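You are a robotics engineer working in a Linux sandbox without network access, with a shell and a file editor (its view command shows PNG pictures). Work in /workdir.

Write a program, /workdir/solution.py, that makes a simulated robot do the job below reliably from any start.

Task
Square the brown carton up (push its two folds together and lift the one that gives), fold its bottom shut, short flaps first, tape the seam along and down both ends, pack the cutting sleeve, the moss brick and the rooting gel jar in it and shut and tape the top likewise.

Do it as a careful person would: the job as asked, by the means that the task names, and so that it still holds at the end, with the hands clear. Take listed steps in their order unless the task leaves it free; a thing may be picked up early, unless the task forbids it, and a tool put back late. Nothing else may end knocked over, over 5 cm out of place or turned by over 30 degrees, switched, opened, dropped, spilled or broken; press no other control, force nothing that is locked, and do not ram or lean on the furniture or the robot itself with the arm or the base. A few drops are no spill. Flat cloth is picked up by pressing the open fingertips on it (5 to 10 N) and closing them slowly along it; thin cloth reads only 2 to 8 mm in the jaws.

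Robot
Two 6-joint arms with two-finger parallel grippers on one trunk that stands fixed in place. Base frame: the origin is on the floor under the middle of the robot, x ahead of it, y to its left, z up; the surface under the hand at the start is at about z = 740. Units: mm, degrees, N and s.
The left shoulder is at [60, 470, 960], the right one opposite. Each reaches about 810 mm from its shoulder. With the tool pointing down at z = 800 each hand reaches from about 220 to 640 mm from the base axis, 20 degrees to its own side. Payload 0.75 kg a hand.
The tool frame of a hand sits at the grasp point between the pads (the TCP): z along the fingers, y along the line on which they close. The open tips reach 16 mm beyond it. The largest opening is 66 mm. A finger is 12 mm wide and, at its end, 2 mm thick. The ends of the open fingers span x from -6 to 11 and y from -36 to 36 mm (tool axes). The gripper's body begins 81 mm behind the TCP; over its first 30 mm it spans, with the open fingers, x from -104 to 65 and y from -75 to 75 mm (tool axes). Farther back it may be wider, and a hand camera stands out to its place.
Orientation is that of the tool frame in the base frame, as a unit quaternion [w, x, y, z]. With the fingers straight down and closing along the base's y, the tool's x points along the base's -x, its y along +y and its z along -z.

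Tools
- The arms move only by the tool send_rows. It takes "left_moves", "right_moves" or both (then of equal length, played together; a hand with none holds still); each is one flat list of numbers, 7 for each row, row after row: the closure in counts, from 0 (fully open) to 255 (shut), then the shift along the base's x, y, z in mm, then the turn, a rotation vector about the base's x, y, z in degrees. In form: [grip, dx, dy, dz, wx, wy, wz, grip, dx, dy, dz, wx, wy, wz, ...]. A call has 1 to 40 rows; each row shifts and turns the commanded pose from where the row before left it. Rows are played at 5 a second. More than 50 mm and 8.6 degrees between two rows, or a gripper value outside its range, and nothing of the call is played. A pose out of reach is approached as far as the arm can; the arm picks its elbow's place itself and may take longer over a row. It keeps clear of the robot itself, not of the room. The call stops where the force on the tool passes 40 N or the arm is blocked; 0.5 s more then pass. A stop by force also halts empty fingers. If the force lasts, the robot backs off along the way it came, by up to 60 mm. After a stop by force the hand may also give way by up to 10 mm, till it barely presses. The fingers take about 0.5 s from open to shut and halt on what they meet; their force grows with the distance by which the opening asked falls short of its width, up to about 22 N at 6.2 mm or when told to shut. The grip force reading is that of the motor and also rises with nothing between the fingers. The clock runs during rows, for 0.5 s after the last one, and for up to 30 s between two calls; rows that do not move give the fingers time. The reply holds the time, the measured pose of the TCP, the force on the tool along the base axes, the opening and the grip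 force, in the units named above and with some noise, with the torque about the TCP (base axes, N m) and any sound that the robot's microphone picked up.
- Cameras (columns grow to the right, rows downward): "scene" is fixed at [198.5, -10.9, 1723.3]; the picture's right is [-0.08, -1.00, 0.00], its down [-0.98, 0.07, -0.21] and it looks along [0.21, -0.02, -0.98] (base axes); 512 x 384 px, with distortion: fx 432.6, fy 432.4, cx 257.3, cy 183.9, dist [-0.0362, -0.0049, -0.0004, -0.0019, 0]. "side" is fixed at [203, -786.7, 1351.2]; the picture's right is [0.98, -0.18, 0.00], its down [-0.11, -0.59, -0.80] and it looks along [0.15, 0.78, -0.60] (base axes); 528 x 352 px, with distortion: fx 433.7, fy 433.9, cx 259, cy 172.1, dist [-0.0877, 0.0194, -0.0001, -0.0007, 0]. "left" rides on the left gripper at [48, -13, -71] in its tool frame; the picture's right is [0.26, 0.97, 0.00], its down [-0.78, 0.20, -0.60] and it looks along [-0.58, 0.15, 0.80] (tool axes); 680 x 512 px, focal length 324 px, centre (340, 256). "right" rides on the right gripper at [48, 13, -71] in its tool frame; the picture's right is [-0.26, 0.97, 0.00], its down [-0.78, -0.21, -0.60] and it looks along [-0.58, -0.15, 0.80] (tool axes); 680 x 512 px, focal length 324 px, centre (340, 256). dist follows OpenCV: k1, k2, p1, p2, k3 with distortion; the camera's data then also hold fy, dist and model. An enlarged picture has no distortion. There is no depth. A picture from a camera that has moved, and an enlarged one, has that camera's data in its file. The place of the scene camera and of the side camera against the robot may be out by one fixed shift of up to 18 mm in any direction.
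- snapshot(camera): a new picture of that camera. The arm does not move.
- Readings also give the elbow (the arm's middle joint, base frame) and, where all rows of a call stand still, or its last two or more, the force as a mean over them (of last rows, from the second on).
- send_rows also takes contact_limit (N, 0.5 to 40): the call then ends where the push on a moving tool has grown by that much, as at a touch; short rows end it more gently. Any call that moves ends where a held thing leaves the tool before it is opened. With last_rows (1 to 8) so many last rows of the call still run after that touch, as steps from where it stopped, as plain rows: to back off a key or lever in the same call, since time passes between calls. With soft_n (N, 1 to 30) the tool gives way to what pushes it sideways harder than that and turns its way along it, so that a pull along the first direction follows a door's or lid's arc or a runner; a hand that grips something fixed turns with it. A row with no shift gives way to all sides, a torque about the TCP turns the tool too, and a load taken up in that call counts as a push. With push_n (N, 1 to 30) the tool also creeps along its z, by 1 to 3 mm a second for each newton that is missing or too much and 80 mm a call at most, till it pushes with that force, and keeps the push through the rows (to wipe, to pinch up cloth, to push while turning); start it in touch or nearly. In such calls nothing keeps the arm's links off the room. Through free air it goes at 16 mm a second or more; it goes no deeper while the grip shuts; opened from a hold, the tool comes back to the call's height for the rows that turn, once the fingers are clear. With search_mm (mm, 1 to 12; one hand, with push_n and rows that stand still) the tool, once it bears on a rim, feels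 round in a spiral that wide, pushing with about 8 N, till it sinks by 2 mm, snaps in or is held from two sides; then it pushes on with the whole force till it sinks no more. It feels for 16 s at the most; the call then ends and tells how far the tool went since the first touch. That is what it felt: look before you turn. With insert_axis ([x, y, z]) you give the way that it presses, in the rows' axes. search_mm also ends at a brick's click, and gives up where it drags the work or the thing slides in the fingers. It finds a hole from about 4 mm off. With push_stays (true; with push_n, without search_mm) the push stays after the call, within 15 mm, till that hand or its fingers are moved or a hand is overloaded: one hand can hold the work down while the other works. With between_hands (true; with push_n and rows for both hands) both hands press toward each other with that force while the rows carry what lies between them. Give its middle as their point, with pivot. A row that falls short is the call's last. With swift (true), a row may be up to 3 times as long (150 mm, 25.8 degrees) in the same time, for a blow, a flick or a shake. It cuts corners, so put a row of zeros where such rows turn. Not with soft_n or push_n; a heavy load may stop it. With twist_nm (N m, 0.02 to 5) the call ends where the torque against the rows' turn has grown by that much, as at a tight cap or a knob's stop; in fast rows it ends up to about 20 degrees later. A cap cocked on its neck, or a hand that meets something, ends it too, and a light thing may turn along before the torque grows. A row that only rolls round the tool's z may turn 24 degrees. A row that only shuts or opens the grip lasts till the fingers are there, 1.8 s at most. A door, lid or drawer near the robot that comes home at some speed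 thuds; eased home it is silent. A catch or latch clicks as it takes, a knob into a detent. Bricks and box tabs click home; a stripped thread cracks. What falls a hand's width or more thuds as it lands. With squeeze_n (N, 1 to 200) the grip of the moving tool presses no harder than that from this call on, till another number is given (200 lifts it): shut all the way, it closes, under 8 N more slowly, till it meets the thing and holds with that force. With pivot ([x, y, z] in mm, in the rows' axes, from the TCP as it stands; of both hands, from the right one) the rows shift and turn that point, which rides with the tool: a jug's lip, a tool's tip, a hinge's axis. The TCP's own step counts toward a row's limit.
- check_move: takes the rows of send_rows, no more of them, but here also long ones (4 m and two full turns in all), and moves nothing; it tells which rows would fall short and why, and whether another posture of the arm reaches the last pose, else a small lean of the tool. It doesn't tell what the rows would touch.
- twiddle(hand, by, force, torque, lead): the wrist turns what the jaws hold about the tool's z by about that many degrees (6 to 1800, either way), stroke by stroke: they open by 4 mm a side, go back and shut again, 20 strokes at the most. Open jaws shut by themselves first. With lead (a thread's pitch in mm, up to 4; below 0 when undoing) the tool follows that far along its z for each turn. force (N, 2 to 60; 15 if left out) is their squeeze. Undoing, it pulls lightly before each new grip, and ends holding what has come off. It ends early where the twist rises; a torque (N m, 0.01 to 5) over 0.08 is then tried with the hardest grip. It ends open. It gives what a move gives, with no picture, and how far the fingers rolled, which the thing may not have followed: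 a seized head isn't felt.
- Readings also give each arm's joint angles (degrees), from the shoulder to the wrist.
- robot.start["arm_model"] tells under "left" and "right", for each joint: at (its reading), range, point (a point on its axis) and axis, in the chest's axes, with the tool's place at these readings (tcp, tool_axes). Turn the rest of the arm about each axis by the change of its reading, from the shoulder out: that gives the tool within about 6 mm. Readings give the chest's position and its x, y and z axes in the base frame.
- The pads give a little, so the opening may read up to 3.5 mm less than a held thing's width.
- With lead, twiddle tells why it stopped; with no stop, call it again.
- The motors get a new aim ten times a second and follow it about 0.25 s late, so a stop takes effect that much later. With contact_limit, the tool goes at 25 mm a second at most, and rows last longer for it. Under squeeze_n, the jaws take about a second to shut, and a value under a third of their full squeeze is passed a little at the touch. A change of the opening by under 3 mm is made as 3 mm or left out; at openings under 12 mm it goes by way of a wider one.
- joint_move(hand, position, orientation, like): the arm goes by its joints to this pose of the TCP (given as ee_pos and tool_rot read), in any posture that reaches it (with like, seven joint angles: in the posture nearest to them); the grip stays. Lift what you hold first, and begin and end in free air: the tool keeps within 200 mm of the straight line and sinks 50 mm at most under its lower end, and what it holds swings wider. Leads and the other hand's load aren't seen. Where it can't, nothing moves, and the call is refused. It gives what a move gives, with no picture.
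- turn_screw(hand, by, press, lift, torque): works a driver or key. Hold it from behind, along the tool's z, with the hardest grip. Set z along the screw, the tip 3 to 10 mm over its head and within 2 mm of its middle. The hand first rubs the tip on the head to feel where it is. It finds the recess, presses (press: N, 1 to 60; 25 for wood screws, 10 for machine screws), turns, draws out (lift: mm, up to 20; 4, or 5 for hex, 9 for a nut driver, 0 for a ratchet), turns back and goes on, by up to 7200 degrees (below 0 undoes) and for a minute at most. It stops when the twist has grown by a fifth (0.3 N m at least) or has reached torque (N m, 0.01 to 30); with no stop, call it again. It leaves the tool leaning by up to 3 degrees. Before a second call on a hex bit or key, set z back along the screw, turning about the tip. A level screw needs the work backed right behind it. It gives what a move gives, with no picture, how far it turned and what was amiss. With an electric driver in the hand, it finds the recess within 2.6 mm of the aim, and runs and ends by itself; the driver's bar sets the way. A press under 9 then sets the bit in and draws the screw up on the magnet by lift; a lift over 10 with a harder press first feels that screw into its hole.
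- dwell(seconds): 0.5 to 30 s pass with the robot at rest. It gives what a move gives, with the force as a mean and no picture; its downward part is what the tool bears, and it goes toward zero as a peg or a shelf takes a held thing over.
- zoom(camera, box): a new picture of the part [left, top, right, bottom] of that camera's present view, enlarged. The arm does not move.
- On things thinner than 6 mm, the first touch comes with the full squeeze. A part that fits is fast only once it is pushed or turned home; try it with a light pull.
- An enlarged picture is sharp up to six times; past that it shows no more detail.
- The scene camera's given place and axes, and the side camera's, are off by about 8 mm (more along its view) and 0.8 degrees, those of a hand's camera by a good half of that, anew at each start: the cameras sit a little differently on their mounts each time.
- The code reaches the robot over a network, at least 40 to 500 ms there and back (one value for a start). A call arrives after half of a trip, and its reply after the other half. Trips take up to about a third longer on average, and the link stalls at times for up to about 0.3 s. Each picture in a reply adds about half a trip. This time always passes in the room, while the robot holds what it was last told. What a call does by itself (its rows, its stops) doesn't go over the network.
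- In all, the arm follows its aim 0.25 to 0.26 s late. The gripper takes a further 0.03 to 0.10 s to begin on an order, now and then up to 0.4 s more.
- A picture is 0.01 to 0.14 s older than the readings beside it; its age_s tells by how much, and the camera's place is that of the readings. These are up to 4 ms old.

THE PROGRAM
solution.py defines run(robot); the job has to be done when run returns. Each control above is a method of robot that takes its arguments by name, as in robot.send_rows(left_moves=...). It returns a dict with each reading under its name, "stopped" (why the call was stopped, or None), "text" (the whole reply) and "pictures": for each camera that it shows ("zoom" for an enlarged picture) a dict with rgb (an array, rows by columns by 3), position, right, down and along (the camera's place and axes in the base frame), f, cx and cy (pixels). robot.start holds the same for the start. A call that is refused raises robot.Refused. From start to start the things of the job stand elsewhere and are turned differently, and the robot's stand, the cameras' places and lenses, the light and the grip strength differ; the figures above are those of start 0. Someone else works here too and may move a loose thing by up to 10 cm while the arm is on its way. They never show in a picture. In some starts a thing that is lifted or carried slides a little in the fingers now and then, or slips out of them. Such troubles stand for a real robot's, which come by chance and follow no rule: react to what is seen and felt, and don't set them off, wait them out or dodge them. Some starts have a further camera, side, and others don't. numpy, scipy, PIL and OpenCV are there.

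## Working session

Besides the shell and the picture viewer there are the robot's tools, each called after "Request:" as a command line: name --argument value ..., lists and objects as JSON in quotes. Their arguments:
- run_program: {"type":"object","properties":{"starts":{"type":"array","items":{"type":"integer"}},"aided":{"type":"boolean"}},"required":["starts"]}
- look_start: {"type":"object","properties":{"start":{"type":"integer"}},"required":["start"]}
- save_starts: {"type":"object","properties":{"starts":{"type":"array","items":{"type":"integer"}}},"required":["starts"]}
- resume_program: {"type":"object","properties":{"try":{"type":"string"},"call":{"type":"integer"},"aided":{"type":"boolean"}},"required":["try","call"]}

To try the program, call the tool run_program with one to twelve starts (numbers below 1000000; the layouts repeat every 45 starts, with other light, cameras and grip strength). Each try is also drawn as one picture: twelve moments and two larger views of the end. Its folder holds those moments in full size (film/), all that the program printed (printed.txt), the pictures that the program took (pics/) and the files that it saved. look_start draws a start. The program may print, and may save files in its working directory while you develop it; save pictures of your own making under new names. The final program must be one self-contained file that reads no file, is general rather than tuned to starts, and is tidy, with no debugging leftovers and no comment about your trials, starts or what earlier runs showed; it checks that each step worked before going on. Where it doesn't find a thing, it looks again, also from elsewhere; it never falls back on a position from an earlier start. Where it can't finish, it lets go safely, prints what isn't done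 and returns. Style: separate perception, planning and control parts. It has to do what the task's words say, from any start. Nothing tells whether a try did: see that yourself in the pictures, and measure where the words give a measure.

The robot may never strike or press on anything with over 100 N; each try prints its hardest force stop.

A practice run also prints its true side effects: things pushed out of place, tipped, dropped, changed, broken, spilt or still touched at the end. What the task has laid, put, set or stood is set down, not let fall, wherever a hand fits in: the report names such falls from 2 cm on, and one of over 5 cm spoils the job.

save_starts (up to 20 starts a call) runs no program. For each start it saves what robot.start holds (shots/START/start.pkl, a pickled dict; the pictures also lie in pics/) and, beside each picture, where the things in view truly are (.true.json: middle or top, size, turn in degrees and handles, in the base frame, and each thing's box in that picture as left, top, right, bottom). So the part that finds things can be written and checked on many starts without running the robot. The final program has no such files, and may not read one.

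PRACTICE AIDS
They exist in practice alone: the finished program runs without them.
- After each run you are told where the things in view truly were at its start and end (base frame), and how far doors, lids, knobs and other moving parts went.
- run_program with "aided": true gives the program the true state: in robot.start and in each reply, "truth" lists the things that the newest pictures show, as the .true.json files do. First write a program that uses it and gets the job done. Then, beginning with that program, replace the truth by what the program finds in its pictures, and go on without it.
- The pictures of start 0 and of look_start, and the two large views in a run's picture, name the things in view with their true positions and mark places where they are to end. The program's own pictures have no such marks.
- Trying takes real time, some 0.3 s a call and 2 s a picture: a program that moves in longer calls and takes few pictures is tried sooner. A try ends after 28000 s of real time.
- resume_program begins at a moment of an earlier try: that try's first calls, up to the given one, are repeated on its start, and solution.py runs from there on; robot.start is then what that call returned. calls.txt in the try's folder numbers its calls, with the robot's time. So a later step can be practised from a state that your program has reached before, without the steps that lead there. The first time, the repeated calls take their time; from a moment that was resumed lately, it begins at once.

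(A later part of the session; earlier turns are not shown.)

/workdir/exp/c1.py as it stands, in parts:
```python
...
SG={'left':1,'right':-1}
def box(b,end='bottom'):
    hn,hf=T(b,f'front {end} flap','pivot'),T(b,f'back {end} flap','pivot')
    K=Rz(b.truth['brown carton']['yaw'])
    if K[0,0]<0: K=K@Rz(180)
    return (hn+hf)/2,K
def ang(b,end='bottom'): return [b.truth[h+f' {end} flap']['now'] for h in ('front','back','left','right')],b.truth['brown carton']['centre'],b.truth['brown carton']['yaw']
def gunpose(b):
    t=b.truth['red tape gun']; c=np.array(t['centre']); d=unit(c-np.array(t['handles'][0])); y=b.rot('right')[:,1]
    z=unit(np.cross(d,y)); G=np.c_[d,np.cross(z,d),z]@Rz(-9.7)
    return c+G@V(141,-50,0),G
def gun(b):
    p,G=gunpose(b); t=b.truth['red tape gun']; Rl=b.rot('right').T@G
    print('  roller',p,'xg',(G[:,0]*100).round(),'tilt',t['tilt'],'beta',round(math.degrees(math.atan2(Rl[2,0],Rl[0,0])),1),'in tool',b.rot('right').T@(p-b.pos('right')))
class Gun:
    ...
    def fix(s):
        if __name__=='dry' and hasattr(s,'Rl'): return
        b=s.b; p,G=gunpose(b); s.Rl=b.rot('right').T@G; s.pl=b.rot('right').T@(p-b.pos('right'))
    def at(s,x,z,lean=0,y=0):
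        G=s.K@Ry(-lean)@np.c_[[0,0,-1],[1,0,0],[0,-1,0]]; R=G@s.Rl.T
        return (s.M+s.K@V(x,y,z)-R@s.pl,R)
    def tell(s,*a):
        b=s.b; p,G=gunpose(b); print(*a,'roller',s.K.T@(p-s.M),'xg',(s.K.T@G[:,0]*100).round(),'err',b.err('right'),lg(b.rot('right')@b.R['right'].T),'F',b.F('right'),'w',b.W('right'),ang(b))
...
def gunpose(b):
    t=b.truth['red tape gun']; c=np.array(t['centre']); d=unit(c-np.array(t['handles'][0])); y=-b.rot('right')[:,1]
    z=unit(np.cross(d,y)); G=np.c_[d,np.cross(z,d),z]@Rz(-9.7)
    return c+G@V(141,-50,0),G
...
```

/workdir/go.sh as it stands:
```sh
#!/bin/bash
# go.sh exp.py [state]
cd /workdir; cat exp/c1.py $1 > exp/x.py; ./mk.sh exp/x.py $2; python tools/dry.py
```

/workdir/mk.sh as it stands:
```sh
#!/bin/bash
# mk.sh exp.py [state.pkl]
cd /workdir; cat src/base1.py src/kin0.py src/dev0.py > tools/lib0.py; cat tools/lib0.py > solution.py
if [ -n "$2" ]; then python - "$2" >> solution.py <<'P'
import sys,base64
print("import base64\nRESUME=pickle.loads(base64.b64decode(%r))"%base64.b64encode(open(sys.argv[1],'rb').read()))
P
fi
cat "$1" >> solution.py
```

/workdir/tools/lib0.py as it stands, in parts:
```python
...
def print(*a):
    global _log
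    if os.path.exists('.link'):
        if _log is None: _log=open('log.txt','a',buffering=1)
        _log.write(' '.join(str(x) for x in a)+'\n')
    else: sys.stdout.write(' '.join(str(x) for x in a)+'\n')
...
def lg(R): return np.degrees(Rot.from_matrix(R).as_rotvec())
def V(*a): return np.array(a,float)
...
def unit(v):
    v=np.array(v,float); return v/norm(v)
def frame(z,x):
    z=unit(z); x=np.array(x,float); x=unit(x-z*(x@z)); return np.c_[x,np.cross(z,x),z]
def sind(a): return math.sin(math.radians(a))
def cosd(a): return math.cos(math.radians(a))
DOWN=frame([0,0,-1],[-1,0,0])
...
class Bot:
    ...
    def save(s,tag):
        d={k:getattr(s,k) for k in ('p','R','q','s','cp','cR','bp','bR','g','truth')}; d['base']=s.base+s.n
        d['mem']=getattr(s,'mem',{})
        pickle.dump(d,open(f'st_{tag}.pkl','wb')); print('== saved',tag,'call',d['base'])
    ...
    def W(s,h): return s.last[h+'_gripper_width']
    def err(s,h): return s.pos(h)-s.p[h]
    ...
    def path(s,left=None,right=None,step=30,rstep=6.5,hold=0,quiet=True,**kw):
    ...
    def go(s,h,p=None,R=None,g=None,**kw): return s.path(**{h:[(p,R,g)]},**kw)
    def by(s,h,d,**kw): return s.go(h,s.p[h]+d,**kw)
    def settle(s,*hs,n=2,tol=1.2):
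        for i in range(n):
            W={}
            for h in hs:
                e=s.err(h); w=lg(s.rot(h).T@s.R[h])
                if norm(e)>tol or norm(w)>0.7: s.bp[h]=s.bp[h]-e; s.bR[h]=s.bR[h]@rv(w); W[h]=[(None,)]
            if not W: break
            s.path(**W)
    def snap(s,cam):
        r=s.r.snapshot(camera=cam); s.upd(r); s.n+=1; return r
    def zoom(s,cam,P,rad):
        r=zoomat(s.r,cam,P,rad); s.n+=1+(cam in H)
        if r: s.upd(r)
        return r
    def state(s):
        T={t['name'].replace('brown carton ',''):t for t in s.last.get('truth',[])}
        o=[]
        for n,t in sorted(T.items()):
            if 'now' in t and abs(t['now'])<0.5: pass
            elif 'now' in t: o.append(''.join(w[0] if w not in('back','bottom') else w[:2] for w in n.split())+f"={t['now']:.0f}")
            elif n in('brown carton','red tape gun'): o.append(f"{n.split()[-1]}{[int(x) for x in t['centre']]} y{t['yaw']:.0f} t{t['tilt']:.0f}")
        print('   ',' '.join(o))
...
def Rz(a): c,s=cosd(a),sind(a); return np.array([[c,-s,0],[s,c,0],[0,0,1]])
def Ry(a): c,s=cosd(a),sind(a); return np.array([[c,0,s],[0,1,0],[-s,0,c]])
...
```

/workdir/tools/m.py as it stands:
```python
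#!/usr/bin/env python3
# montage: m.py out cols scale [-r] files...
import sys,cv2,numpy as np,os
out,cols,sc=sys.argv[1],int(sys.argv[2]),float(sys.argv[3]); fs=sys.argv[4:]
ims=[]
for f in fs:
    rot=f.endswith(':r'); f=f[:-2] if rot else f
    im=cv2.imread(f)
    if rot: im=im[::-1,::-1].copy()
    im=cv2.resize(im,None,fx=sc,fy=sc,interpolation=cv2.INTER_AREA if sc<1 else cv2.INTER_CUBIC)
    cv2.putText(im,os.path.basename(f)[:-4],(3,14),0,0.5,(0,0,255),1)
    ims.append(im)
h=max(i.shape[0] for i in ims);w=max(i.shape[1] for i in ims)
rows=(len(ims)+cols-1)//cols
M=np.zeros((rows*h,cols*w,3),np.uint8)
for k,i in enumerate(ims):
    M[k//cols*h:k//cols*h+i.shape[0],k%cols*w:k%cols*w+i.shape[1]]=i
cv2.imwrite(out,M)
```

```bash
cd /workdir; for i in 9 10 11 12 15; do echo "--- e$i"; cat exp/e$i.py; done; ls runs; ls runs/040* runs/040*/pics; cat runs/040*/log.txt
```

```text
--- e9
def run(robot):
    b=Bot(robot); b.state()
    RL=frame([0,-sind(25),-cosd(25)],[-1,0,0]); RR=frame([0,sind(25),-cosd(25)],[-1,0,0])
    R={'left':RL,'right':RR}; T={'left':V(0,33,16),'right':V(0,-33,16)}
    def pr(h,tip,RR=None): return V(*tip)-(R[h] if RR is None else RR)@T[h]
    def tip(h): return b.pos(h)+b.rot(h)@T[h]
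    def th(): return b.truth['left wall']['now']
    b.path(left=[(pr('left',[430,-25,900]),RL,0)],right=[(pr('right',[430,-413,900]),RR,0)],quiet=False)
    b.settle('left','right'); b.show('left'); b.show('right')
    b.path(left=[(pr('left',[430,-28,760]),RL)],right=[(pr('right',[430,-413,760]),RR,0)],quiet=False)
    b.settle('left','right'); b.show('left'); b.show('right')
    b.snap('scene')
    b.path(left=[(pr('left',[430,-28,730]),RL)],right=[(pr('right',[430,-413,747]),RR,0)],step=5,quiet=False)
    print('tips',tip('left'),tip('right'))
    b.path(left=[(b.p['left']+[0,-4,0],)],right=[(b.p['right']+[0,20,0],)],step=4)
    print('touch',tip('left'),tip('right'),b.F('left'),b.F('right')); b.state()
    b.go('right',b.p['right']+[0,2,30],step=8)
    for i in range(6):
        print('tips',tip('left'),tip('right'),b.F('left'),b.F('right')); b.state()
        if th()>4: break
        b.path(right=[(b.p['right']+[0,6,0],)],step=4)
    else: return
    b.show('left'); b.show('right')
    b.save('open')
    b.snap('left'); b.snap('right'); b.snap('side')
--- e10
def run(robot):
    b=Bot(robot); b.state()
    T={'left':V(0,33,16),'right':V(0,-33,16)}
    RR=b.R['right']
    def tip(h): return b.pos(h)+b.rot(h)@T[h]
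    def th(): return b.truth['left wall']['now']
    tl=b.p['left']+b.R['left']@T['left']
    c=np.array(b.truth['brown carton']['centre']); B=V(c[0],c[1]-110,743.5); A=B+[0,220,0]
    def C(a): return B+V(0,-150*cosd(a),150*sind(a))
    def goal(a,pre): return C(a)+unit(A-C(a))*pre+[0,-4,2]-RR@T['right']
    b.go('right',goal(15,24),step=5); b.state()
    RL=frame([0,-sind(43),-cosd(43)],[-1,0,0])
    W=[]
    for t in np.linspace(0,1,9)[1:]:
        R=frame([0,-sind(25+18*t),-cosd(25+18*t)],[-1,0,0]); W.append((tl-R@V(0,33*(1-t),16),R,255*t))
    b.path(left=W,step=4,ramp=True); T['left']=V(0,0,16)
    print(tip('left')); b.show('left'); b.state()
    for a,pre in ((22,25),(30,25),(40,22),(55,20),(70,18),(80,18),(90,18)):
        b.go('right',goal(a,pre),step=8); print(a,th(),'tip',tip('right')-C(th()),'err',b.err('right'),b.F('right'),'L',tip('left'),b.F('left')); b.state()
    b.save('up')
    b.zoom('scene',[430,-150,800],200); b.snap('side')
    for a,pre in ((90,10),(85,5),(80,0),(70,0),(60,0),(50,0),(40,0)):
        b.go('right',goal(a,pre),step=8); print(a,th(),'tip',tip('right')-C(th()),'err',b.err('right'),b.F('right'))
    b.by('right',[0,-30,60]); b.state()
    for i in range(2): b.last=robot.dwell(seconds=10); b.state()
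    b.zoom('scene',[430,-150,800],200)
--- e11
def run(robot):
    b=Bot(robot); b.state()
    T={'left':V(0,0,16),'right':V(0,-33,16)}
    RR=b.R['right']
    def tip(h): return b.pos(h)+b.rot(h)@T[h]
    def th(): return b.truth['left wall']['now']
    c=np.array(b.truth['brown carton']['centre']); B=V(c[0]-6,c[1]-110,743.5); A=B+[0,220,0]
    def C(a): return B+V(0,-150*cosd(a),150*sind(a))
    def goal(a,pre): return C(a)+unit(A-C(a))*pre+[0,-4,2]-RR@T['right']
    b.path(left=[(b.p['left']+[0,0,70],),(b.p['left']+[0,100,220],)]); b.state()
    # near finger on top wall
    T['right']=V(0,33,16)
    R2=DOWN
    tp=b.p['right']+RR@V(0,-33,16)
    b.go('right',tp-Rx(-25)@RR@V(0,-33,16)+[0,0,-8],Rx(-25)@RR,step=8,rstep=3); b.state(); b.show('right')
    b.snap('scene')
    RR=b.R['right']; off=b.pos('right')-C(th()); print(off)
    for a in (100,110,120,130,140,150):
        b.go('right',C(a)+off+[0,0,-8],step=8); print(a,th(),'tip',b.pos('right')-C(th())-off,'err',b.err('right'),b.F('right')); b.state()
    b.snap('scene')
    for a in (140,130,120,110,100,90,80):
        b.go('right',C(a)+off+[0,0,3],step=8); print(a,th(),'tip',b.pos('right')-C(th())-off,'err',b.err('right'),b.F('right'))
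    b.by('right',[0,-30,60]); b.state()
    for i in range(2): b.last=robot.dwell(seconds=20); b.n+=1; b.state()
    b.save('sq')
    b.zoom('scene',[430,-150,800],200)
--- e12
def T(b,n,k='centre'): return np.array(b.truth[n][k])
SG={'left':1,'right':-1}
def run(robot):
    b=Bot(robot); b.snap('scene'); b.state()
    c=T(b,'back wall'); ax=unit(T(b,'back top flap')-T(b,'back bottom flap')); F0=frame([0,0,1],ax)
    def pose(F,M,back=0):
        R=F@frame([1,0,0],[0,-1,0]); return (M+F@V(-50+10-16-back,0,0),R)
    p,R=pose(F0,c,95); print(ik('right',p,R),ik('right',p,R@Rz(180)))
    b.path(right=[(p+[0,-60,170],Ry(-45)@DOWN,0),(p+[0,0,70],R),(p,R)],left=[([350,200,1020],DOWN,0)],quiet=False); b.settle('right')
    b.go('right',*pose(F0,c),step=15); b.settle('right')
    b.go('right',g=255,hold=3,quiet=False); b.state(); b.snap('scene')
    F1=Ry(90); M1=V(370+76,-100,740+127); w=lg(F1@F0.T); W=[]
    for t in np.linspace(0,1,11):
        F=rv(w*t)@F0; M=c+(M1-c)*t
        low=min((M+F@V(x,0,z))[2] for z in (-154,0) for x in (-127,127)); M[2]+=max(0,765-low)
        W.append(pose(F,M))
    b.path(right=W,step=20,quiet=False); b.state(); b.snap('scene'); b.settle('right')
    b.go('right',*pose(F1,M1+[0,0,-2]),step=6,quiet=False); b.state()
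    b.go('right',g=0,hold=3)
    b.go('right',b.p['right']+[-10,-10,105],Ry(-15)@b.R['right']); b.go('right',[370,-260,1060],DOWN); b.snap('scene'); b.state()
    b.save('stand'); b.snap('side')
    for n in b.truth:
        if 'flap' in n: print(n,b.truth[n].get('centre'),b.truth[n].get('pivot'))
    hinge={h:T(b,h+' bottom flap','pivot') for h in H}
    def tipw(h,s,z,g=0):
        R=Ry(-15)@DOWN; sg=SG[h]
        return (hinge[h]+V(20,-sg*s,z)-R@V(0,-sg*33*(1-g/255),16),R,g)
    b.path(**{h:[tipw(h,-35,110),tipw(h,-25,55)] for h in H},quiet=False); b.settle(*H)
    for s,z in ((0,55),(25,48),(42,22),(42,0),(40,-15),(35,-25),(33,-33)):
        b.path(**{h:[tipw(h,s,z)] for h in H},step=8); print(s,z,b.err('left'),b.err('right')); b.state()
    b.snap('scene'); b.snap('side')
    b.path(**{h:[tipw(h,40,0),tipw(h,45,60),tipw(h,-20,130)] for h in H},step=12); b.state()
    b.snap('scene'); b.save('short')
--- e15
def T(b,n,k='centre'): return np.array(b.truth[n][k])
SG={'left':1,'right':-1}
def run(robot):
    b=Bot(robot); b.snap('scene'); b.state()
    def box():
        hn,hf=T(b,'front bottom flap','pivot'),T(b,'back bottom flap','pivot')
        return (hn+hf)/2,Rz(b.truth['brown carton']['yaw']+90)
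    M,K=box()
    def ang(): return [b.truth[h+' bottom flap']['now'] for h in ('front','back','left','right')],b.truth['brown carton']['centre'],b.truth['brown carton']['yaw']
    hinge={h:T(b,h+' bottom flap','pivot') for h in H}
    def tipw(h,s,z,g=0):
        R=K@Ry(-15)@DOWN; sg=SG[h]
        return (hinge[h]+K@V(20,-sg*s,z)-R@V(0,-sg*33*(1-g/255),16),R,g)
    b.path(**{h:[tipw(h,40,60),tipw(h,40,0),tipw(h,35,-35)] for h in H},step=12); print(ang())
    b.path(**{h:[tipw(h,12,-35,190)] for h in H},step=3,ramp=True); print(ang(),b.W('left'),b.W('right'))
    b.path(**{h:[tipw(h,35,-35,0),tipw(h,40,0),tipw(h,40,60),tipw(h,-20,130)] for h in H},step=10,ramp=True); print(ang())
    b.go('left',[330,230,1050],DOWN)
    M,K=box()
    def pinch(M,K,up=0): return (M+K@V(76,0,5+up),K@frame([0,0,-1],[0,-1,0]))
    b.path(right=[pinch(M,K,105)]); b.settle('right'); b.path(right=[pinch(M,K)],step=15); b.go('right',g=255,hold=2)
    M1=V(400,-100,M[2]); y0=b.truth['brown carton']['yaw']+90
    b.path(right=[pinch(M,K,18)]+[pinch(M+(M1-M)*t,Rz(y0+(-90-y0)*t),18) for t in (0.25,0.5,0.75,1)]+[pinch(M1,Rz(-90),-3)],step=12,rstep=4,quiet=False)
    b.go('right',g=0,hold=2); b.by('right',[0,0,105]); b.snap('scene'); b.state(); b.save('turned')
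    M,K=box(); K=K@Rz(90)
    def vb(h,pitch,out,z):
        sg=SG[h]; R=K@frame([0,-sg*cosd(pitch),-sind(pitch)],[-1,0,0])
        return (M+K@V(0,sg*(78.5+out),z)-R@V(0,sg*33,16),R,0)
    b.path(**{h:[vb(h,30,90,90),vb(h,5,30,-15),vb(h,5,15,-15)] for h in H},quiet=False); b.settle(*H)
    for pitch,out,z in ((5,0,-15),(15,-5,-15),(25,-7,-15),(35,-7,-17),(45,-7,-22),(50,-6,-30),(50,-4,-40),(50,-3,-50),(50,-3,-58)):
        b.path(**{h:[vb(h,pitch,out,z)] for h in H},step=5,rstep=3); print(pitch,z,b.err('left'),b.err('right'),ang())
        if pitch==35: b.snap('scene')
    b.snap('scene'); b.snap('left'); b.save('long')
002_start1
005_start17
006_start43
007_start43
008_start2
009_start43
010_start43
011_start43
012_start43
013_start43
014_start43
015_start43
016_start43
017_start43
018_start43
018_start9
019_start43
020_start43
021_start43
022_start43
023_start43
024_start43
025_start43
026_start43
027_start43
028_start43
029_start43
030_start43
031_start43
032_start43
033_start43
034_start43
035_start43
036_start43
037_start43
038_start43
039_start43
040_start43
041_start43
042_start43
043_start43
044_start43
runs/040_start43:
calls.txt
film
film.png
log.txt
pics
printed.txt
solution.py
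st_beside.pkl
st_cut.pkl
st_half.pkl
st_pin.pkl

runs/040_start43/pics:
177_scene.json
177_scene.png
178_scene.json
178_scene.png
187_left.json
187_left.png
191_scene.json
191_scene.png
200_side.json
200_side.png
201_zoom.json
201_zoom.png
207_side.json
207_side.png
208_zoom.json
208_zoom.png
211_left.json
211_left.png
212_right.json
212_right.png
227_zoom.json
227_zoom.png
232_zoom.json
232_zoom.png
233_side.json
233_side.png
234_zoom.json
234_zoom.png
    babof=53 baw=90 carton[415, -22, 866] y152 t90 fbof=51 ftf=-1 lbof=88 lw=90 gun[465, -400, 1033] y84 t97 rbof=99 rw=90
40 [3.8 0.2 1.7] 66.0 ([55.2, 52.6, 88.0, 99.1], [415.0, -22.0, 866.0], 152.0)
25 [ 3.5 -1.   7.3] 58.0 ([66.7, 58.8, 88.4, 99.1], [416.0, -21.0, 866.0], 152.0)
10 [ 3.8 -2.1  9.3] 49.7 ([80.0, 74.1, 89.2, 99.1], [416.0, -22.0, 866.0], 152.0)
-5 [ 3.9 -2.1 13.8] 42.5 ([90.3, 86.3, 90.0, 99.1], [416.0, -22.0, 866.0], 152.0)
-18 [ 3.2 -5.8 26.7] 42.9 ([90.3, 86.4, 90.0, 99.1], [416.0, -25.0, 866.0], 152.0)
above roller [ 150.2 -103.9  -55.6] xg [  -1.   -1. -100.] err [ 0.6 -1.1 -0.4] [ 0.3  0.3 -0.1] F [-8.6 -1.  -7.7] w 21.8 ([90.4, 86.3, 90.2, 99.1], [416.0, -26.0, 866.0], 152.0)
beside roller [152.7   0.6 -59. ] xg [   0.   -1. -100.] err [ 2.5  1.  -2.7] [ 0.1 -0.1 -0.1] F [12.1  5.6  0.5] w 21.8 ([90.4, 86.3, 90.2, 99.1], [416.0, -26.0, 866.0], 152.0)
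== saved beside call 155
135 -55 roller [140.4   1.8 -60.6] xg [   1.   -0. -100.] err [ 3.2  0.9 -4.6] [ 0.2 -0.1 -0. ] F [14.2  5.5  0.4] w 21.8 ([90.4, 86.3, 90.2, 99.1], [416.0, -26.0, 866.0], 152.0)
125 -55 roller [129.9  -0.9 -59.3] xg [   1.   -1. -100.] err [ 3.7  1.1 -3.5] [ 0.1  0.1 -0. ] F [13.9  6.9 -0.6] w 21.8 ([90.4, 86.3, 90.2, 99.1], [416.0, -26.0, 866.0], 152.0)
115 -55 roller [128.7  -1.4 -60.1] xg [   2.   -0. -100.] err [ 6.5 -2.9 -3.1] [-0.6 -0.7 -0. ] F [14.9  5.4  0.3] w 21.8 ([90.4, 86.3, 90.2, 99.1], [416.0, -26.0, 866.0], 152.0)
115 -35 roller [127.2  -2.5 -40.2] xg [   3.   -1. -100.] err [ 4.4 -3.1 -3.9] [-0.5 -0.7  0.1] F [ -8.   -6.4 -11. ] w 21.8 ([90.4, 86.3, 90.2, 99.1], [416.0, -26.0, 866.0], 152.0)
115 -15 roller [128.5  -1.8 -15.6] xg [   3.   -0. -100.] err [ 3.5 -2.7  0.8] [-0.3 -1.   0.1] F [-10.7  -6.6 -11.9] w 21.8 ([90.4, 86.3, 90.2, 99.1], [416.0, -26.0, 866.0], 152.0)
115 0 roller [128.1  -0.9  -0.6] xg [   3.    0. -100.] err [ 3.3 -2.3  1.3] [-0.2 -0.9  0.1] F [ -9.8  -6.7 -12.5] w 21.8 ([90.4, 86.3, 90.2, 99.1], [416.0, -26.0, 866.0], 152.0)
114 10 roller [120.9   0.7   9.1] xg [   2.    0. -100.] err [1.4 0.1 0.9] [ 0.2 -0.2 -0.1] F [-12.8  -6.5 -12.4] w 21.8 ([90.4, 86.3, 90.2, 99.1], [416.0, -26.0, 866.0], 152.0)
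100 10 roller [122.   -0.9   6.7] xg [   5.   -0. -100.] err [ 7.9 -3.6 -0.9] [-0.5 -1.3 -0.2] F [15.8  4.   4.9] w 21.8 ([90.4, 86.3, 90.3, 99.1], [416.0, -26.0, 866.0], 152.0)
70 9 roller [122.2  -2.1   6.6] xg [ 17.  -0. -99.] err [ 9.2 -6.1  2.7] [-0.7 -2.6  0.1] F [15.8  4.1  5.2] w 23.1 ([90.4, 86.3, 90.8, 99.1], [416.0, -26.0, 866.0], 152.0)
40 9 roller [82.2 -6.  13.7] xg [ 13.  -2. -99.] err [ 7.7 -4.2  9.2] [ 0.1 -2.7 -0.1] F [10.4  5.9  5.1] w 23.7 ([90.4, 90.1, 92.1, 99.1], [416.0, -26.0, 866.0], 152.0)
15 9 roller [18.5 -8.  14.4] xg [  -1.   -3. -100.] err [ 2.6 -0.3  7.6] [ 0.8 -1.1 -0.4] F [9.4 6.5 7.1] w 21.8 ([90.4, 89.9, 92.2, 99.1], [416.0, -26.0, 866.0], 152.0)
== saved half call 170
off roller [16.9 -7.5 13.5] xg [  -1.   -3. -100.] err [1.5 0.1 7.1] [ 0.9 -0.9 -0.5] F [8.  4.4 4.6] w 21.8 ([90.3, 89.9, 90.0, 99.1], [415.0, -20.0, 866.0], 153.0)
roller [-72.6  -6.3  14. ] xg [   0.   -3. -100.] err [ 3.2 -0.1  7.6] [ 1.1 -1.2 -0.5] F [7.5 7.8 7.4] w 21.8 ([90.3, 89.9, 90.0, 99.1], [415.0, -20.0, 866.0], 153.0)
[175] l want [403.2 -38.3 917. ] err [ 3.2 -2.6 13.9] rot [-1.5 -0.5  0.5] F [ 1.1 -1.7  8.6] w 0.0
== saved pin call 175
-105 10 roller [-100.1   -6.8   14.4] xg [  -1.   -3. -100.] err [2.9 1.3 6.5] [ 1.  -0.8 -0.2] F [7.1 7.6 4.7] w 21.8 ([90.3, 89.9, 90.0, 99.1], [415.0, -20.0, 866.0], 153.0)
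-120 10 roller [-118.2  -12.2   11.4] xg [   4.   -5. -100.] err [0.8 0.  3.2] [ 0.7 -0.1 -0.3] F [ 0.2  0.5 -6.3] w 21.8 ([90.3, 89.9, 90.0, 99.1], [415.0, -20.0, 866.0], 153.0)
-124 0 roller [-125.4   -7.2    2.1] xg [ 15.  -3. -99.] err [-0.9  2.5  3.6] [ 1.2  0.3 -0.4] F [-0.6  1.3 -0.3] w 21.8 ([90.3, 89.9, 90.0, 99.1], [415.0, -20.0, 866.0], 153.0)
-122 -12 roller [-126.3   -6.8  -13.6] xg [ 34.  -2. -94.] err [-1.2  1.1  2. ] [ 1.3  0.6 -0.1] F [-0.7 -0.3 -2. ] w 22.0 ([90.3, 89.9, 90.0, 99.1], [415.0, -20.0, 866.0], 153.0)
-118 -25 roller [-126.9   -4.   -23.3] xg [ 49.  -1. -87.] err [-2.9  0.9  7.1] [1.6 0.4 0.7] F [-2.  -0.6  2.7] w 22.4 ([90.3, 89.8, 90.0, 99.1], [415.0, -20.0, 866.0], 153.0)
-116 -40 roller [-124.1   -2.9  -23.6] xg [ 54.  -1. -84.] err [-5.4  3.9 19.8] [ 2.7 -0.9  1.8] F [-4.5  4.2 11.4] w 22.4 ([90.3, 89.8, 90.0, 99.1], [415.0, -20.0, 866.0], 153.0)
-116 -58 roller [-126.3   -3.1  -24.6] xg [ 56.  -2. -83.] err [-11.    8.4  32.5] [ 4.5 -2.   2.8] F [-9.8 12.7 23.8] w 22.0 ([90.3, 89.8, 90.0, 102.0], [415.0, -20.0, 866.0], 153.0)
-128 -58 roller [-145.    -3.8  -56.5] xg [ 30.  -2. -95.] err [-4.9  4.3  5.4] [1.7 0.2 0.2] F [-2.3 11.6  2.8] w 22.6 ([90.3, 89.8, 90.0, 99.3], [422.0, -24.0, 866.0], 154.0)
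-134 -58 roller [-157.    -5.4  -45.7] xg [   8.   -2. -100.] err [-6.   3.7 13.4] [ 2.8  0.2 -0.2] F [-2.5 10.8  7.3] w 22.8 ([90.3, 89.8, 90.0, 99.2], [422.0, -24.0, 866.0], 154.0)
-160 -58 roller [-173.    -5.9  -47.6] xg [   1.   -2. -100.] err [-0.6  1.8  9.9] [ 1.7 -0.6  0. ] F [0.1 6.  2.8] w 22.8 ([90.3, 89.9, 90.0, 99.2], [422.0, -24.0, 866.0], 154.0)
roller [-161.7 -147.5  -49.8] xg [  -4.    1. -100.] err [2.8 1.7 0.7] [-0.1 -0.7 -0.4] F [ 2.2  8.9 -1.9] w 22.8 ([90.3, 89.8, 90.0, 99.2], [422.0, -24.0, 866.0], 154.0)
== saved cut call 189
```

```bash
cd /workdir; tools/m.py view/a.png 3 0.7 runs/040_start43/pics/{208_zoom,211_left,227_zoom,232_zoom,234_zoom,212_right}.png; cat start0/pics/000_scene.json | head -30; python - <<'P'
import json
for t in json.load(open('/workdir/shots/43/pics/000_side.true.json')): print(t)
P
```

```text
{"position": [198.5, -10.9, 1723.3], "right": [-0.0761, -0.9971, 0.0], "down": [-0.9753, 0.0744, -0.2078], "along": [0.2072, -0.0158, -0.9782], "f": 432.6, "cx": 257.3, "cy": 183.9, "fy": 432.4, "dist": [-0.0362, -0.0049, -0.0004, -0.0019, 0], "model": "radial", "age_s": 0.052}time_s
things
```

View /workdir/view/a.png

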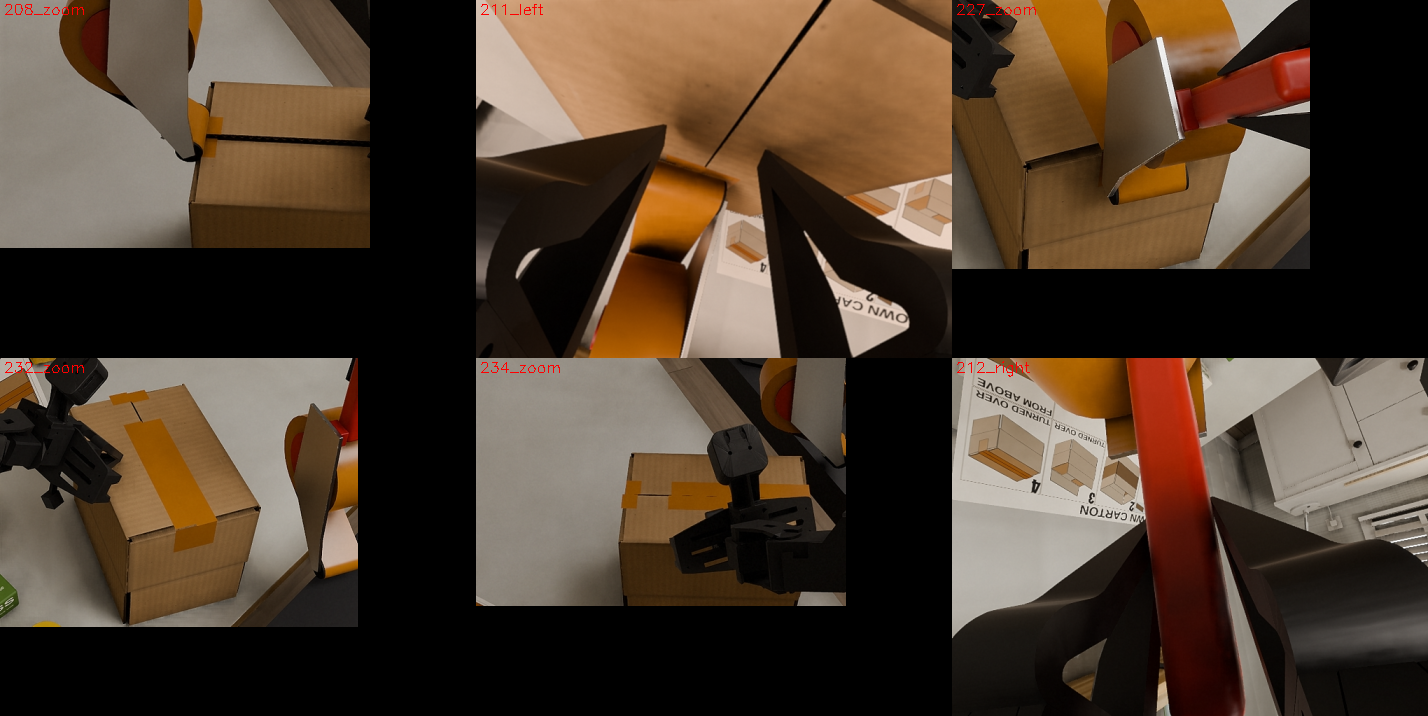

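```bash
cd /workdir; cat runs/043*/log.txt | cut -c1-200; cat runs/044*/log.txt | cut -c1-200 | head -34; python - <<'P'
import pickle
d=pickle.load(open('/workdir/runs/044_start43/st_back.pkl','rb'))
for k in ('brown carton','red tape gun','front bottom flap'): print(d['truth'][k])
print(list(d['truth']))
P
```

```text
    babof=90 baw=91 carton[415, -20, 866] y152 t90 fbof=90 ftf=1 lbof=92 lw=89 gun[358, -81, 1072] y58 t91 rbof=99 rw=89
-105 10 0 roller [-102.1    3.7   13.7] lean 0 err [1.6 0.7 3. ] F [-0.4 -8.4 -8.5] T [-0.8  1.4  0. ] w 21.8 [415.0, -20.0, 866.0]
-120 11 3 roller [-117.9    3.    14.6] lean 3 err [1.4 0.6 3.6] F [ 0.9 -6.6 -6.6] T [-0.5  1.2  0. ] w 21.8 [415.0, -20.0, 866.0]
-130 4 15 roller [-126.3    1.9    5.7] lean 16 err [0.3 0.8 1.1] F [  3.6 -10.2 -10.2] T [1.4 2.9 1.2] w 21.8 [415.0, -20.0, 866.0]
-135 -3 35 roller [-135.6    4.3   -0.5] lean 35 err [-0.8  0.3  2.9] F [ 4.1 -6.4 -5.7] T [0.2 4.5 1.5] w 21.8 [415.0, -20.0, 866.0]
-145 -10 55 roller [-144.8    1.6  -11.2] lean 54 err [ 1.1 -1.7  0.8] F [10.6 -9.5 -5.9] T [-0.   6.7  1.5] w 21.8 [415.0, -20.0, 866.0]
-145 -45 55 roller [-145.3    3.   -45.1] lean 54 err [ 0.3 -1.4  2. ] F [-1.9  0.9 -0.5] T [-1.3  4.5 -1.8] w 21.8 [415.0, -20.0, 866.0]
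-133 -45 55 roller [-132.     3.2  -48.3] lean 55 err [ 0.  -0.5 -3.2] F [-10.3  10.7  -5.6] T [-1.4  4.1 -1.5] w 21.8 [415.0, -20.0, 866.0]
-123 -45 55 roller [-125.5    2.1  -52.3] lean 53 err [ 0.6 -1.2 -3.4] F [-10.5  10.   -3.9] T [-1.1  5.1 -1.6] w 21.8 [415.0, -20.0, 866.0]
-123 -52 55 roller [-124.4    4.7  -55.1] lean 53 err [ 1.2 -1.2  0.8] F [-2.4  1.6 -0.5] T [-1.   4.8 -1.4] w 21.8 [415.0, -20.0, 866.0]
-123 -45 55 roller [-124.1    2.1  -50.3] lean 53 err [ 1.8 -1.4 -1.5] F [-2.2  1.4 -9. ] T [1.5 5.2 0.8] w 22.0 [415.0, -20.0, 866.0]
-117 -45 55 roller [-124.5    2.8  -56. ] lean 52 err [-1.3 -1.7 -3.7] F [-10.4   8.2  -5.2] T [-1.5  6.4 -1.2] w 22.1 [415.0, -20.0, 866.0]
-117 -52 55 roller [-124.3    2.8  -61.7] lean 52 err [-0.3 -2.3 -1. ] F [-3.9  1.6 -1.3] T [-1.   6.3 -1.9] w 22.1 [415.0, -20.0, 866.0]
-117 -45 55 roller [-124.3    3.   -56.7] lean 52 err [-0.  -2.  -2.9] F [-0.3 -0.6 -8. ] T [0.9 6.7 1.5] w 22.2 [415.0, -20.0, 866.0]
-111 -45 55 roller [-124.     5.3  -60.7] lean 50 err [-1.4 -0.6 -2.6] F [-10.5   9.4  -4.8] T [ 0.1  5.3 -1.5] w 22.5 [415.0, -20.0, 866.0]
-111 -52 55 roller [-124.5    5.5  -67.2] lean 50 err [ 0.2 -1.7 -0.9] F [-1.5  1.8 -0.7] T [-1.2  7.1 -2.1] w 22.8 [415.0, -20.0, 866.0]
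-111 -45 55 roller [-124.1    3.7  -63. ] lean 50 err [-0.2 -1.6 -4.1] F [-4.4  3.6 -7. ] T [ 0.2  6.4 -0.3] w 22.8 [415.0, -20.0, 866.0]
-105 -45 55 roller [-124.3    4.9  -65.9] lean 48 err [-2.6 -2.  -3.1] F [-10.6   9.3  -4.5] T [-1.4  7.5 -2.6] w 23.1 [415.0, -20.0, 866.0]
-105 -52 55 roller [-122.4    5.3  -70.5] lean 49 err [-1.5 -2.2 -0.9] F [-5.1  1.1 -1.1] T [-1.2  7.5 -2.1] w 23.1 [415.0, -20.0, 866.0]
-105 -45 55 roller [-123.9    3.7  -66.9] lean 48 err [-1.6 -2.3 -3.8] F [-1.6  0.  -9. ] T [1.5 8.4 2.2] w 23.1 [415.0, -20.0, 866.0]
-99 -45 55 roller [-124.3    3.   -68.9] lean 48 err [-5.5 -2.6 -3.7] F [-11.9   9.1  -4.2] T [-1.6  9.9 -1.4] w 23.4 [415.0, -20.0, 866.0]
-99 -52 55 roller [-125.     5.   -73.7] lean 47 err [-4.1 -2.3 -0.2] F [-5.2  1.2 -1.4] T [-0.4 10.3  0.5] w 23.4 [415.0, -20.0, 866.0]
-99 -45 55 roller [-124.1    2.9  -70.5] lean 47 err [-4.2 -2.4 -4.1] F [-2.3  1.3 -9.3] T [ 2.3 10.2  2.9] w 23.5 [415.0, -20.0, 866.0]
-93 -45 55 roller [-124.9   -0.   -71.9] lean 46 err [-6.7 -2.4 -2.2] F [-11.9   9.4  -4. ] T [-0.1 10.4 -0.2] w 23.9 [415.0, -20.0, 866.0]
-93 -52 55 roller [-125.2   -2.1  -77.3] lean 46 err [-5.9 -2.6  0.1] F [-5.6  0.5 -0.3] T [-0.5  9.7 -0.3] w 24.1 [415.0, -20.0, 866.0]
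-93 -45 55 roller [-125.7   -5.1  -75. ] lean 45 err [-5.4 -2.6 -2.5] F [-3.6 -0.8 -8.9] T [ 2.4 11.2  3. ] w 24.3 [415.0, -20.0, 866.0]
-160 -45 55 roller [-183.1  -10.1  -68.4] lean 46 err [ 0.8 -2.3  0.8] F [ 9.8 -8.3 -6.4] T [1.5 4.6 1.6] w 24.3 [415.0, -20.0, 866.0]
    babof=86 baw=91 carton[416, -26, 866] y152 t90 fbof=90 ftf=-2 lbof=90 lw=89 gun[558, -187, 999] y151 t90 rbof=99 rw=89
135 -55 -3 roller [137.    1.1 -55.3] lean -3 err [ 1.6 -0.4 -0.3] [ 0.1 -0.2 -0.4] T [ 0.8 -1.1 -0.7] w 21.8 [416.0, -26.0]
115 -55 -3 roller [126.3   0.3 -60. ] lean -2 err [ 7.3  0.5 -3.7] [-0.1 -0.9 -0.2] T [-0.5 -2.1  0.3] w 21.8 [416.0, -26.0]
98 -55 -3 roller [128.2   1.7 -62.8] lean 2 err [ 9.3 -0.7 -3.1] [-0.1 -1.8  0.4] T [-1.2 -4.8  1.1] w 22.2 [416.0, -26.0]
98 -35 -3 roller [128.9   1.9 -41.3] lean 3 err [ 6.8 -1.5 -2. ] [-0.1 -1.8  0.5] T [ 1.8 -6.3  0.2] w 22.4 [416.0, -26.0]
98 -15 -3 roller [128.1   2.9 -19.2] lean 3 err [ 6.5 -1.3  0.7] [ 0.1 -1.8  0.4] T [ 1.3 -5.5  0.2] w 22.4 [416.0, -26.0]
100 -3 -3 roller [126.2   3.4  -6.6] lean 2 err [ 5.8 -1.2  0.9] [ 0.1 -1.4  0.4] T [ 1.4 -5.2  0.1] w 22.4 [416.0, -26.0]
112 8 0 roller [128.    6.7   1.4] lean 3 err [ 2.9  1.4 -3.1] [ 0.1 -0.  -0. ] T [ 1.  -0.2  0. ] w 22.1 [416.0, -26.0]
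108 17 0 roller [116.7   6.1  13.8] lean 1 err [ 2.1  1.3 -0.8] [ 0.1 -0.3 -0.3] T [ 1.6  0.2 -0.2] w 21.8 [416.0, -26.0]
103 27 0 roller [111.5   8.7  24.7] lean 2 err [1.1 0.9 0.9] [ 0.4 -0.2 -0.5] T [ 2.1  0.9 -0.4] w 21.8 [416.0, -26.0]
103 7 0 roller [121.    8.7   7.7] lean 3 err [4.8 1.1 4.4] [ 0.9 -1.6  0.4] T [-1.2 -3.5  0.4] w 21.8 [416.0, -26.0]
60 7 0 roller [121.7   7.8   8.1] lean 11 err [15.1 -1.8  6.7] [ 0.9 -4.1  0.7] T [  1.2 -11.7   0.5] w 23.3 [416.0, -26.0]
15 7 0 roller [18.2 -4.2 13.1] lean 0 err [2.4 1.4 9.4] [ 1.4 -0.5 -0.5] T [-1.9  2.3  1. ] w 21.8 [416.0, -26.0]
-80 7 0 roller [-74.6  -5.   13.2] lean 0 err [3.2 0.8 9.7] [ 1.4 -0.6 -0.3] T [-2.   1.8  0.5] w 21.8 [416.0, -21.0]
[173] l want [405.1 -34.8 912. ] err [ 4.2 -3.8 18.6] rot [-1.9 -0.7  0.3] F [ 2.1 -2.  11.7] w 0.0
== saved pin call 173
-105 7 0 roller [-99.1  -2.1  13. ] lean 0 err [2.7 0.7 9.4] [ 1.4 -0.3 -0.7] T [-1.6  1.4  0.4] w 21.8 [416.0, -21.0]
-120 7 3 roller [-116.1   -5.4    9.9] lean 3 err [1.5 0.2 6.5] [ 1.  -0.1 -0.3] T [1.5 1.6 0.6] w 21.8 [416.0, -21.0]
-130 4 15 roller [-125.9   -8.8    3.1] lean 14 err [0.9 1.1 1.9] [ 0.2 -0.1 -0. ] T [1.5 3.1 0.8] w 21.8 [416.0, -21.0]
-130 -3 35 roller [-126.4   -7.8   -3.9] lean 34 err [ 1.2 -0.   2.3] [0.1 0.7 0.1] T [0.5 4.9 1.3] w 21.8 [416.0, -21.0]
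-130 -5 57 roller [-126.5   -4.8   -7.5] lean 55 err [ 2.  -0.8  1.4] [0.6 0.9 0.2] T [-0.2  6.5  1.6] w 22.0 [416.0, -21.0]
-116 -3 57 roller [-124.2   -1.9  -20. ] lean 52 err [-2.3  0.4 -3.5] [0.5 1.1 0.4] T [-1.5  7.  -1.8] w 22.8 [416.0, -21.0]
-104 0 57 roller [-125.8   -3.7  -24.7] lean 49 err [-6.8 -1.1 -2.7] [1.1 1.9 0.7] T [-0.8  9.9 -1. ] w 23.5 [416.0, -21.0]
-104 -12 57 roller [-125.6   -4.   -33.4] lean 49 err [-5.3 -1.4  2.4] [1.  2.1 0.5] T [-1.5  9.6 -1.5] w 23.7 [416.0, -21.0]
-104 -24 57 roller [-125.1   -4.5  -44.1] lean 49 err [-5.  -1.2  2.5] [1.1 2.1 0.3] T [-1.5 10.3 -1.3] w 23.7 [416.0, -21.0]
-104 -36 57 roller [-125.8   -5.2  -56.7] lean 49 err [-4.6 -1.7  2.8] [1.2 2.1 0.3] T [-0.6  9.5 -1.4] w 23.7 [416.0, -21.0]
-150 -45 45 roller [-163.5   -8.6  -63.3] lean 39 err [ 1.1  0.9 -3.3] [0.2 0.  0.2] T [ 1.   2.7 -1.4] w 23.7 [416.0, -21.0]
== saved taped call 187
  roller [ 561.  -544.1  853. ] xg [ 23.  10. -97.] tilt 76 beta 74.3 in tool [ 76.9  33.8 230.5]
  roller [ 575.7 -608.6  775.8] xg [ 25.   1. -97.] tilt 76 beta 74.7 in tool [ 75.5  33.3 231.2]
  roller [ 592.4 -613.6  758.1] xg [ 38.  -1. -92.] tilt 68 beta 67.3 in tool [102.8  36.1 219.1]
[192] r want [ 486.7 -577.   964.7] err [ 3.9 -0.5 13. ] rot [ 0.1  0.2 -0.2] F [ 9.3 -2.1  3.5] w 22.0
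  roller [ 616.5 -612.6  764.1] xg [ 68.  -1. -73.] tilt 48 beta 46.3 in tool [170.7  37.5 169.8]
[193] r want [ 444.6 -577.   928.8] err [ 3.4 -0.1  7.6] rot [0.3 0.8 0.3] F [ 8.8 -1.9  1. ] w 21.8
{'name': 'brown carton', 'centre': [416.0, -21.0, 866.0], 'size': [220.0, 101.0, 4.0], 'yaw': 152.0, 'tilt': 90, 'foot_top_z': [816.0, 917.0]}
{'name': 'red tape gun', 'centre': [480.0, -563.0, 769.0], 'size': [307.0, 125.0, 58.0], 'yaw': -2.0, 'tilt': 0, 'foot_top_z': [740.0, 798.0], 'handles': [[386.0, -577.0, 769.0]]}
{'name': 'brown carton front bottom flap', 'centre': [399.0, -55.0, 917.0], 'handles': [[417.0, -98.0, 917.0]], 'moves': 'turns', 'axis': [0.89, -0.46, 0.0], 'pivot': [416.0, -21.0, 917.0], 'now': 90.5, 'shut_open': [90.0, 0.0]}
['brown carton', 'cutting sleeve', 'inside', 'moss brick', 'rooting gel jar', 'front bottom flap', 'left bottom flap', 'back bottom flap', 'left wall', 'back wall', 'front top flap', 'left top flap', 'back top flap', 'red tape gun', 'carton leaflet', 'yellow t-shirt', 'right top flap', 'right bottom flap', 'right wall', 'tea towel']
```

```bash
cd /workdir
python - <<'P'
s=open('/workdir/exp/c1.py').read()
import re
keep=s[:s.index('def gunpose(b):\n    t=b.truth[\'red tape gun\']; c=np.array(t[\'centre\']); d=unit(c-np.array(t[\'handles\'][0])); y=-b.rot')]
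keep+='''def boxK(b,end='bottom',near=90):
    M,K=box(b,end); a=lg(K)[2]; a+=180*round((near-a)/180); return M,Rz(a),a
def point(az,pitch):
    d=V(cosd(az),sind(az),0); return frame(d*cosd(pitch)-V(0,0,sind(pitch)),-d*sind(pitch)-V(0,0,cosd(pitch)))
def stroke(b,M,a0,a1,half,M1,pre=7,z=-30,lift=70):
    def pose(h,C,a,out,up=0):
        n=V(-sind(a),cosd(a),0)*SG[h]; R=point(a*0.5-90*SG[h],45)
        return (C+n*(half+out)+V(0,0,z+up)-R@V(0,0,16),R,255)
    b.path(**{h:[pose(h,M,a0,35,lift),pose(h,M,a0,25)] for h in H}); b.settle(*H)
    b.path(**{h:[pose(h,M,a0,-pre)] for h in H},step=6); print('clamp',b.err('left'),b.err('right'),b.truth['brown carton'])
    b.path(**{h:[pose(h,M+(M1-M)*t,a0+(a1-a0)*t,-pre) for t in np.linspace(0,1,9)[1:]] for h in H},step=8,rstep=3); print('turned',b.err('left'),b.err('right'),b.truth['brown carton'])
    b.path(**{h:[pose(h,M1,a1,25),pose(h,M1,a1,35,lift)] for h in H},step=10); b.snap('scene')
def fetch(b):
    t=b.truth['red tape gun']; G=Rz(t['yaw']); p0=np.array(t['centre'])+G@V(-85,-17,0); y=t['yaw']
    b.go('right',[380,-400,1020],DOWN,0); b.path(right=[(p0+[0,0,150],G@DOWN),(p0+[0,0,70],)]); b.settle('right'); b.go('right',p0,step=15)
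    b.go('right',g=255,hold=4)
    b.path(right=[(p0+G@V(226*(1-cosd(a))*0.8,0,226*sind(a)),) for a in (10,20,30,40,50,60,75)],step=15); gun(b)
    b.go('right',[480,-540,1090],step=15,hold=3); gun(b)
    b.mem=dict(p0=p0,y=y)
def shut(b,M,K,end='bottom',x=75,tilt=45):
    R=K@Rz(180)@Ry(-tilt)@DOWN
    tip=lambda z,g=0:(M+K@V(x,0,z)-R@V(0,0,16),R,g)
    b.path(left=[tip(110),tip(70)]); b.settle('left')
    for z,g in ((40,0),(25,30),(10,60),(-5,90),(-15,90)):
        b.path(left=[tip(z,g)],step=5,ramp=True); print(z,b.err('left'),b.W('left'),ang(b,end))
def putback(b):
    p0,y=b.mem['p0'],b.mem['y']; G=Rz(y)
    b.go('right',[480,-540,1080],G@DOWN,step=15); gun(b)
    arc=lambda a:(p0+G@V(226*(1-cosd(a))*0.9,0,226*sind(a)),G@DOWN)
    b.path(right=[(arc(65)[0]+[0,0,30],arc(0)[1])]+[arc(a) for a in (60,45,30,15,0)],step=12); gun(b)
    b.go('right',g=0,hold=2); b.by('right',[0,0,120]); b.state()
'''
open('/workdir/exp/c1_old.py','w').write(s); open('/workdir/exp/c1.py','w').write(keep)
P
cat > exp/e25.py <<'E'
def run(robot):
    b=Bot(robot); b.snap('scene'); b.state()
    b.path(left=[(b.p['left']+[0,30,40],)],right=[(b.p['right']+[0,-50,40],)])
    M,K,a=boxK(b,near=0); print(M,a); M1=V(390,-40,M[2])
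    stroke(b,M,a,45,78.5,M1)
    M,K,a=boxK(b,near=45); print(M,a)
    if __name__=='dry': M,a=M1,45
    stroke(b,M,a-90,0,113.5,M1)
    M,K,a=boxK(b); print(M,a); b.save('along')
    if __name__=='dry': M,K=M1,Rz(90)
    shut(b,M,K); b.snap('left'); fetch(b); b.snap('right'); b.save('gun')
    if __name__=='dry': return
    M,K,a=boxK(b); g=Gun(b,M,K)
    b.path(right=[g.at(-250,50,40),g.at(-170,-10,80)],step=15); b.settle('right'); g.fix(); g.tell('beside'); b.snap('right'); b.save('beside')
    for x in (-128,-122,-118,-114,-110,-104):
        b.path(right=[g.at(x,-10,80)],step=4); b.path(right=[g.at(x,-45,80)],step=4); g.tell(x)
        b.path(right=[g.at(-140,-45,80),g.at(-140,-10,80)],step=10)
        b.path(right=[g.at(-170,-10,80,-80)],step=15); b.zoom('side',M+K@V(-113,0,-30),90); b.path(right=[g.at(-140,-10,80)],step=15)
E
./go.sh exp/e25.py runs/044_start43/st_back.pkl
```

```text
dry ok
```

Request:
resume_program --try "044_start43" --call 201 --aided true

```text
start 43: the program ran to its end; ended at 555 s after 79 calls; force stops 0; side effects: swap carton back bottom is still touched; tape gun is still touched; picture: runs/045_start43/film.png
truly, at the start (base frame, mm): brown carton middle [430.0, -145.0, 742.0], turned -90.0 degrees; cutting sleeve middle [560.0, 120.0, 759.0], turned -90.0 degrees; brown carton inside top [385.0, -145.0, 818.0], turned -90.0 degrees; moss brick middle [460.0, 120.0, 756.0], turned -90.0 degrees; rooting gel jar middle [360.0, 120.0, 760.0], turned -90.0 degrees; brown carton front bottom flap middle [341.0, -145.0, 742.0], turned to 0.0 degrees (shut 90.0, open 0.0); brown carton left bottom flap middle [345.0, -110.0, 748.0], turned to 0.0 degrees (shut 90.0, open 0.0); brown carton back bottom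 flap middle [341.0, -295.0, 751.0], turned to 0.0 degrees (shut 90.0, open 0.0); brown carton left wall middle [430.0, -110.0, 748.0], turned to 2.0 degrees (shut 90.0, open 0.0); brown carton back wall middle [430.0, -295.0, 751.0], turned to 178.0 degrees (shut 90.0, open 0.0); brown carton front top flap middle [519.0, -145.0, 742.0], turned to 0.0 degrees (shut 90.0, open 0.0); brown carton left top flap middle [515.0, -110.0, 748.0], turned to 0.0 degrees (shut 90.0, open 0.0); brown carton back top flap middle [519.0, -295.0, 751.0], turned to 0.0 degrees (shut 90.0, open 0.0); red tape gun middle [470.0, -560.0, 769.0], turned 0.0 degrees
truly, at the end (base frame, mm): brown carton middle [264.0, -12.0, 866.0], turned -96.0 degrees; cutting sleeve middle [560.0, 120.0, 759.0], turned -90.0 degrees; brown carton inside top [340.0, -19.0, 911.0], turned -96.0 degrees; moss brick middle [465.0, 140.0, 756.0], turned -91.0 degrees; rooting gel jar middle [360.0, 120.0, 760.0], turned -90.0 degrees; brown carton left bottom flap middle [346.0, 52.0, 911.0], turned to 94.0 degrees (shut 90.0, open 0.0); brown carton back bottom flap middle [378.0, -27.0, 917.0], turned to 90.7 degrees (shut 90.0, open 0.0); brown carton front bottom flap middle [302.0, -16.0, 917.0], turned to 90.2 degrees (shut 90.0, open 0.0); brown carton left wall middle [351.0, 90.0, 866.0], turned to 88.6 degrees (shut 90.0, open 0.0); brown carton back wall middle [416.0, -31.0, 866.0], turned to 91.4 degrees (shut 90.0, open 0.0); red tape gun middle [334.0, -304.0, 973.0], turned 90.0 degrees; brown carton right bottom flap middle [333.0, -95.0, 907.0], turned to 98.6 degrees (shut 90.0, open 0.0); brown carton left top flap middle [351.0, 90.0, 782.0], turned to 0.1 degrees (shut 90.0, open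 0.0); brown carton back top flap middle [415.0, -30.0, 778.0], turned to 1.0 degrees (shut 90.0, open 0.0); brown carton front top flap middle [264.0, -12.0, 778.0], turned to 0.5 degrees (shut 90.0, open 0.0); brown carton right wall middle [329.0, -132.0, 866.0], turned to 88.6 degrees (shut 90.0, open 0.0)
truly, parts that move: brown carton front bottom flap turns from 90 (shut) to 0 (open) degrees: 0 at the start, 0 to 90.6 on the way, 90.2 at the end; brown carton left bottom flap turns from 90 (shut) to 0 (open) degrees: 0 at the start, 0 to 95.6 on the way, 94 at the end; brown carton back bottom flap turns from 90 (shut) to 0 (open) degrees: 0 at the start, 0 to 90.7 on the way, 90.7 at the end; brown carton left wall turns from 90 (shut) to 0 (open) degrees: 2 at the start, 2 to 88.7 on the way, 88.6 at the end; brown carton back wall turns from 90 (shut) to 0 (open) degrees: 178 at the start, 91.3 to 178 on the way, 91.4 at the end; brown carton front top flap turns from 90 (shut) to 0 (open) degrees: 0 at the start, -1.7 to 0.6 on the way, 0.5 at the end; brown carton left top flap turns from 90 (shut) to 0 (open) degrees: 0 at the start, 0 to 0.1 on the way, 0.1 at the end; brown carton back top flap turns from 90 (shut) to 0 (open) degrees: 0 at the start, 0 to 1 on the way, 1 at the end
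```

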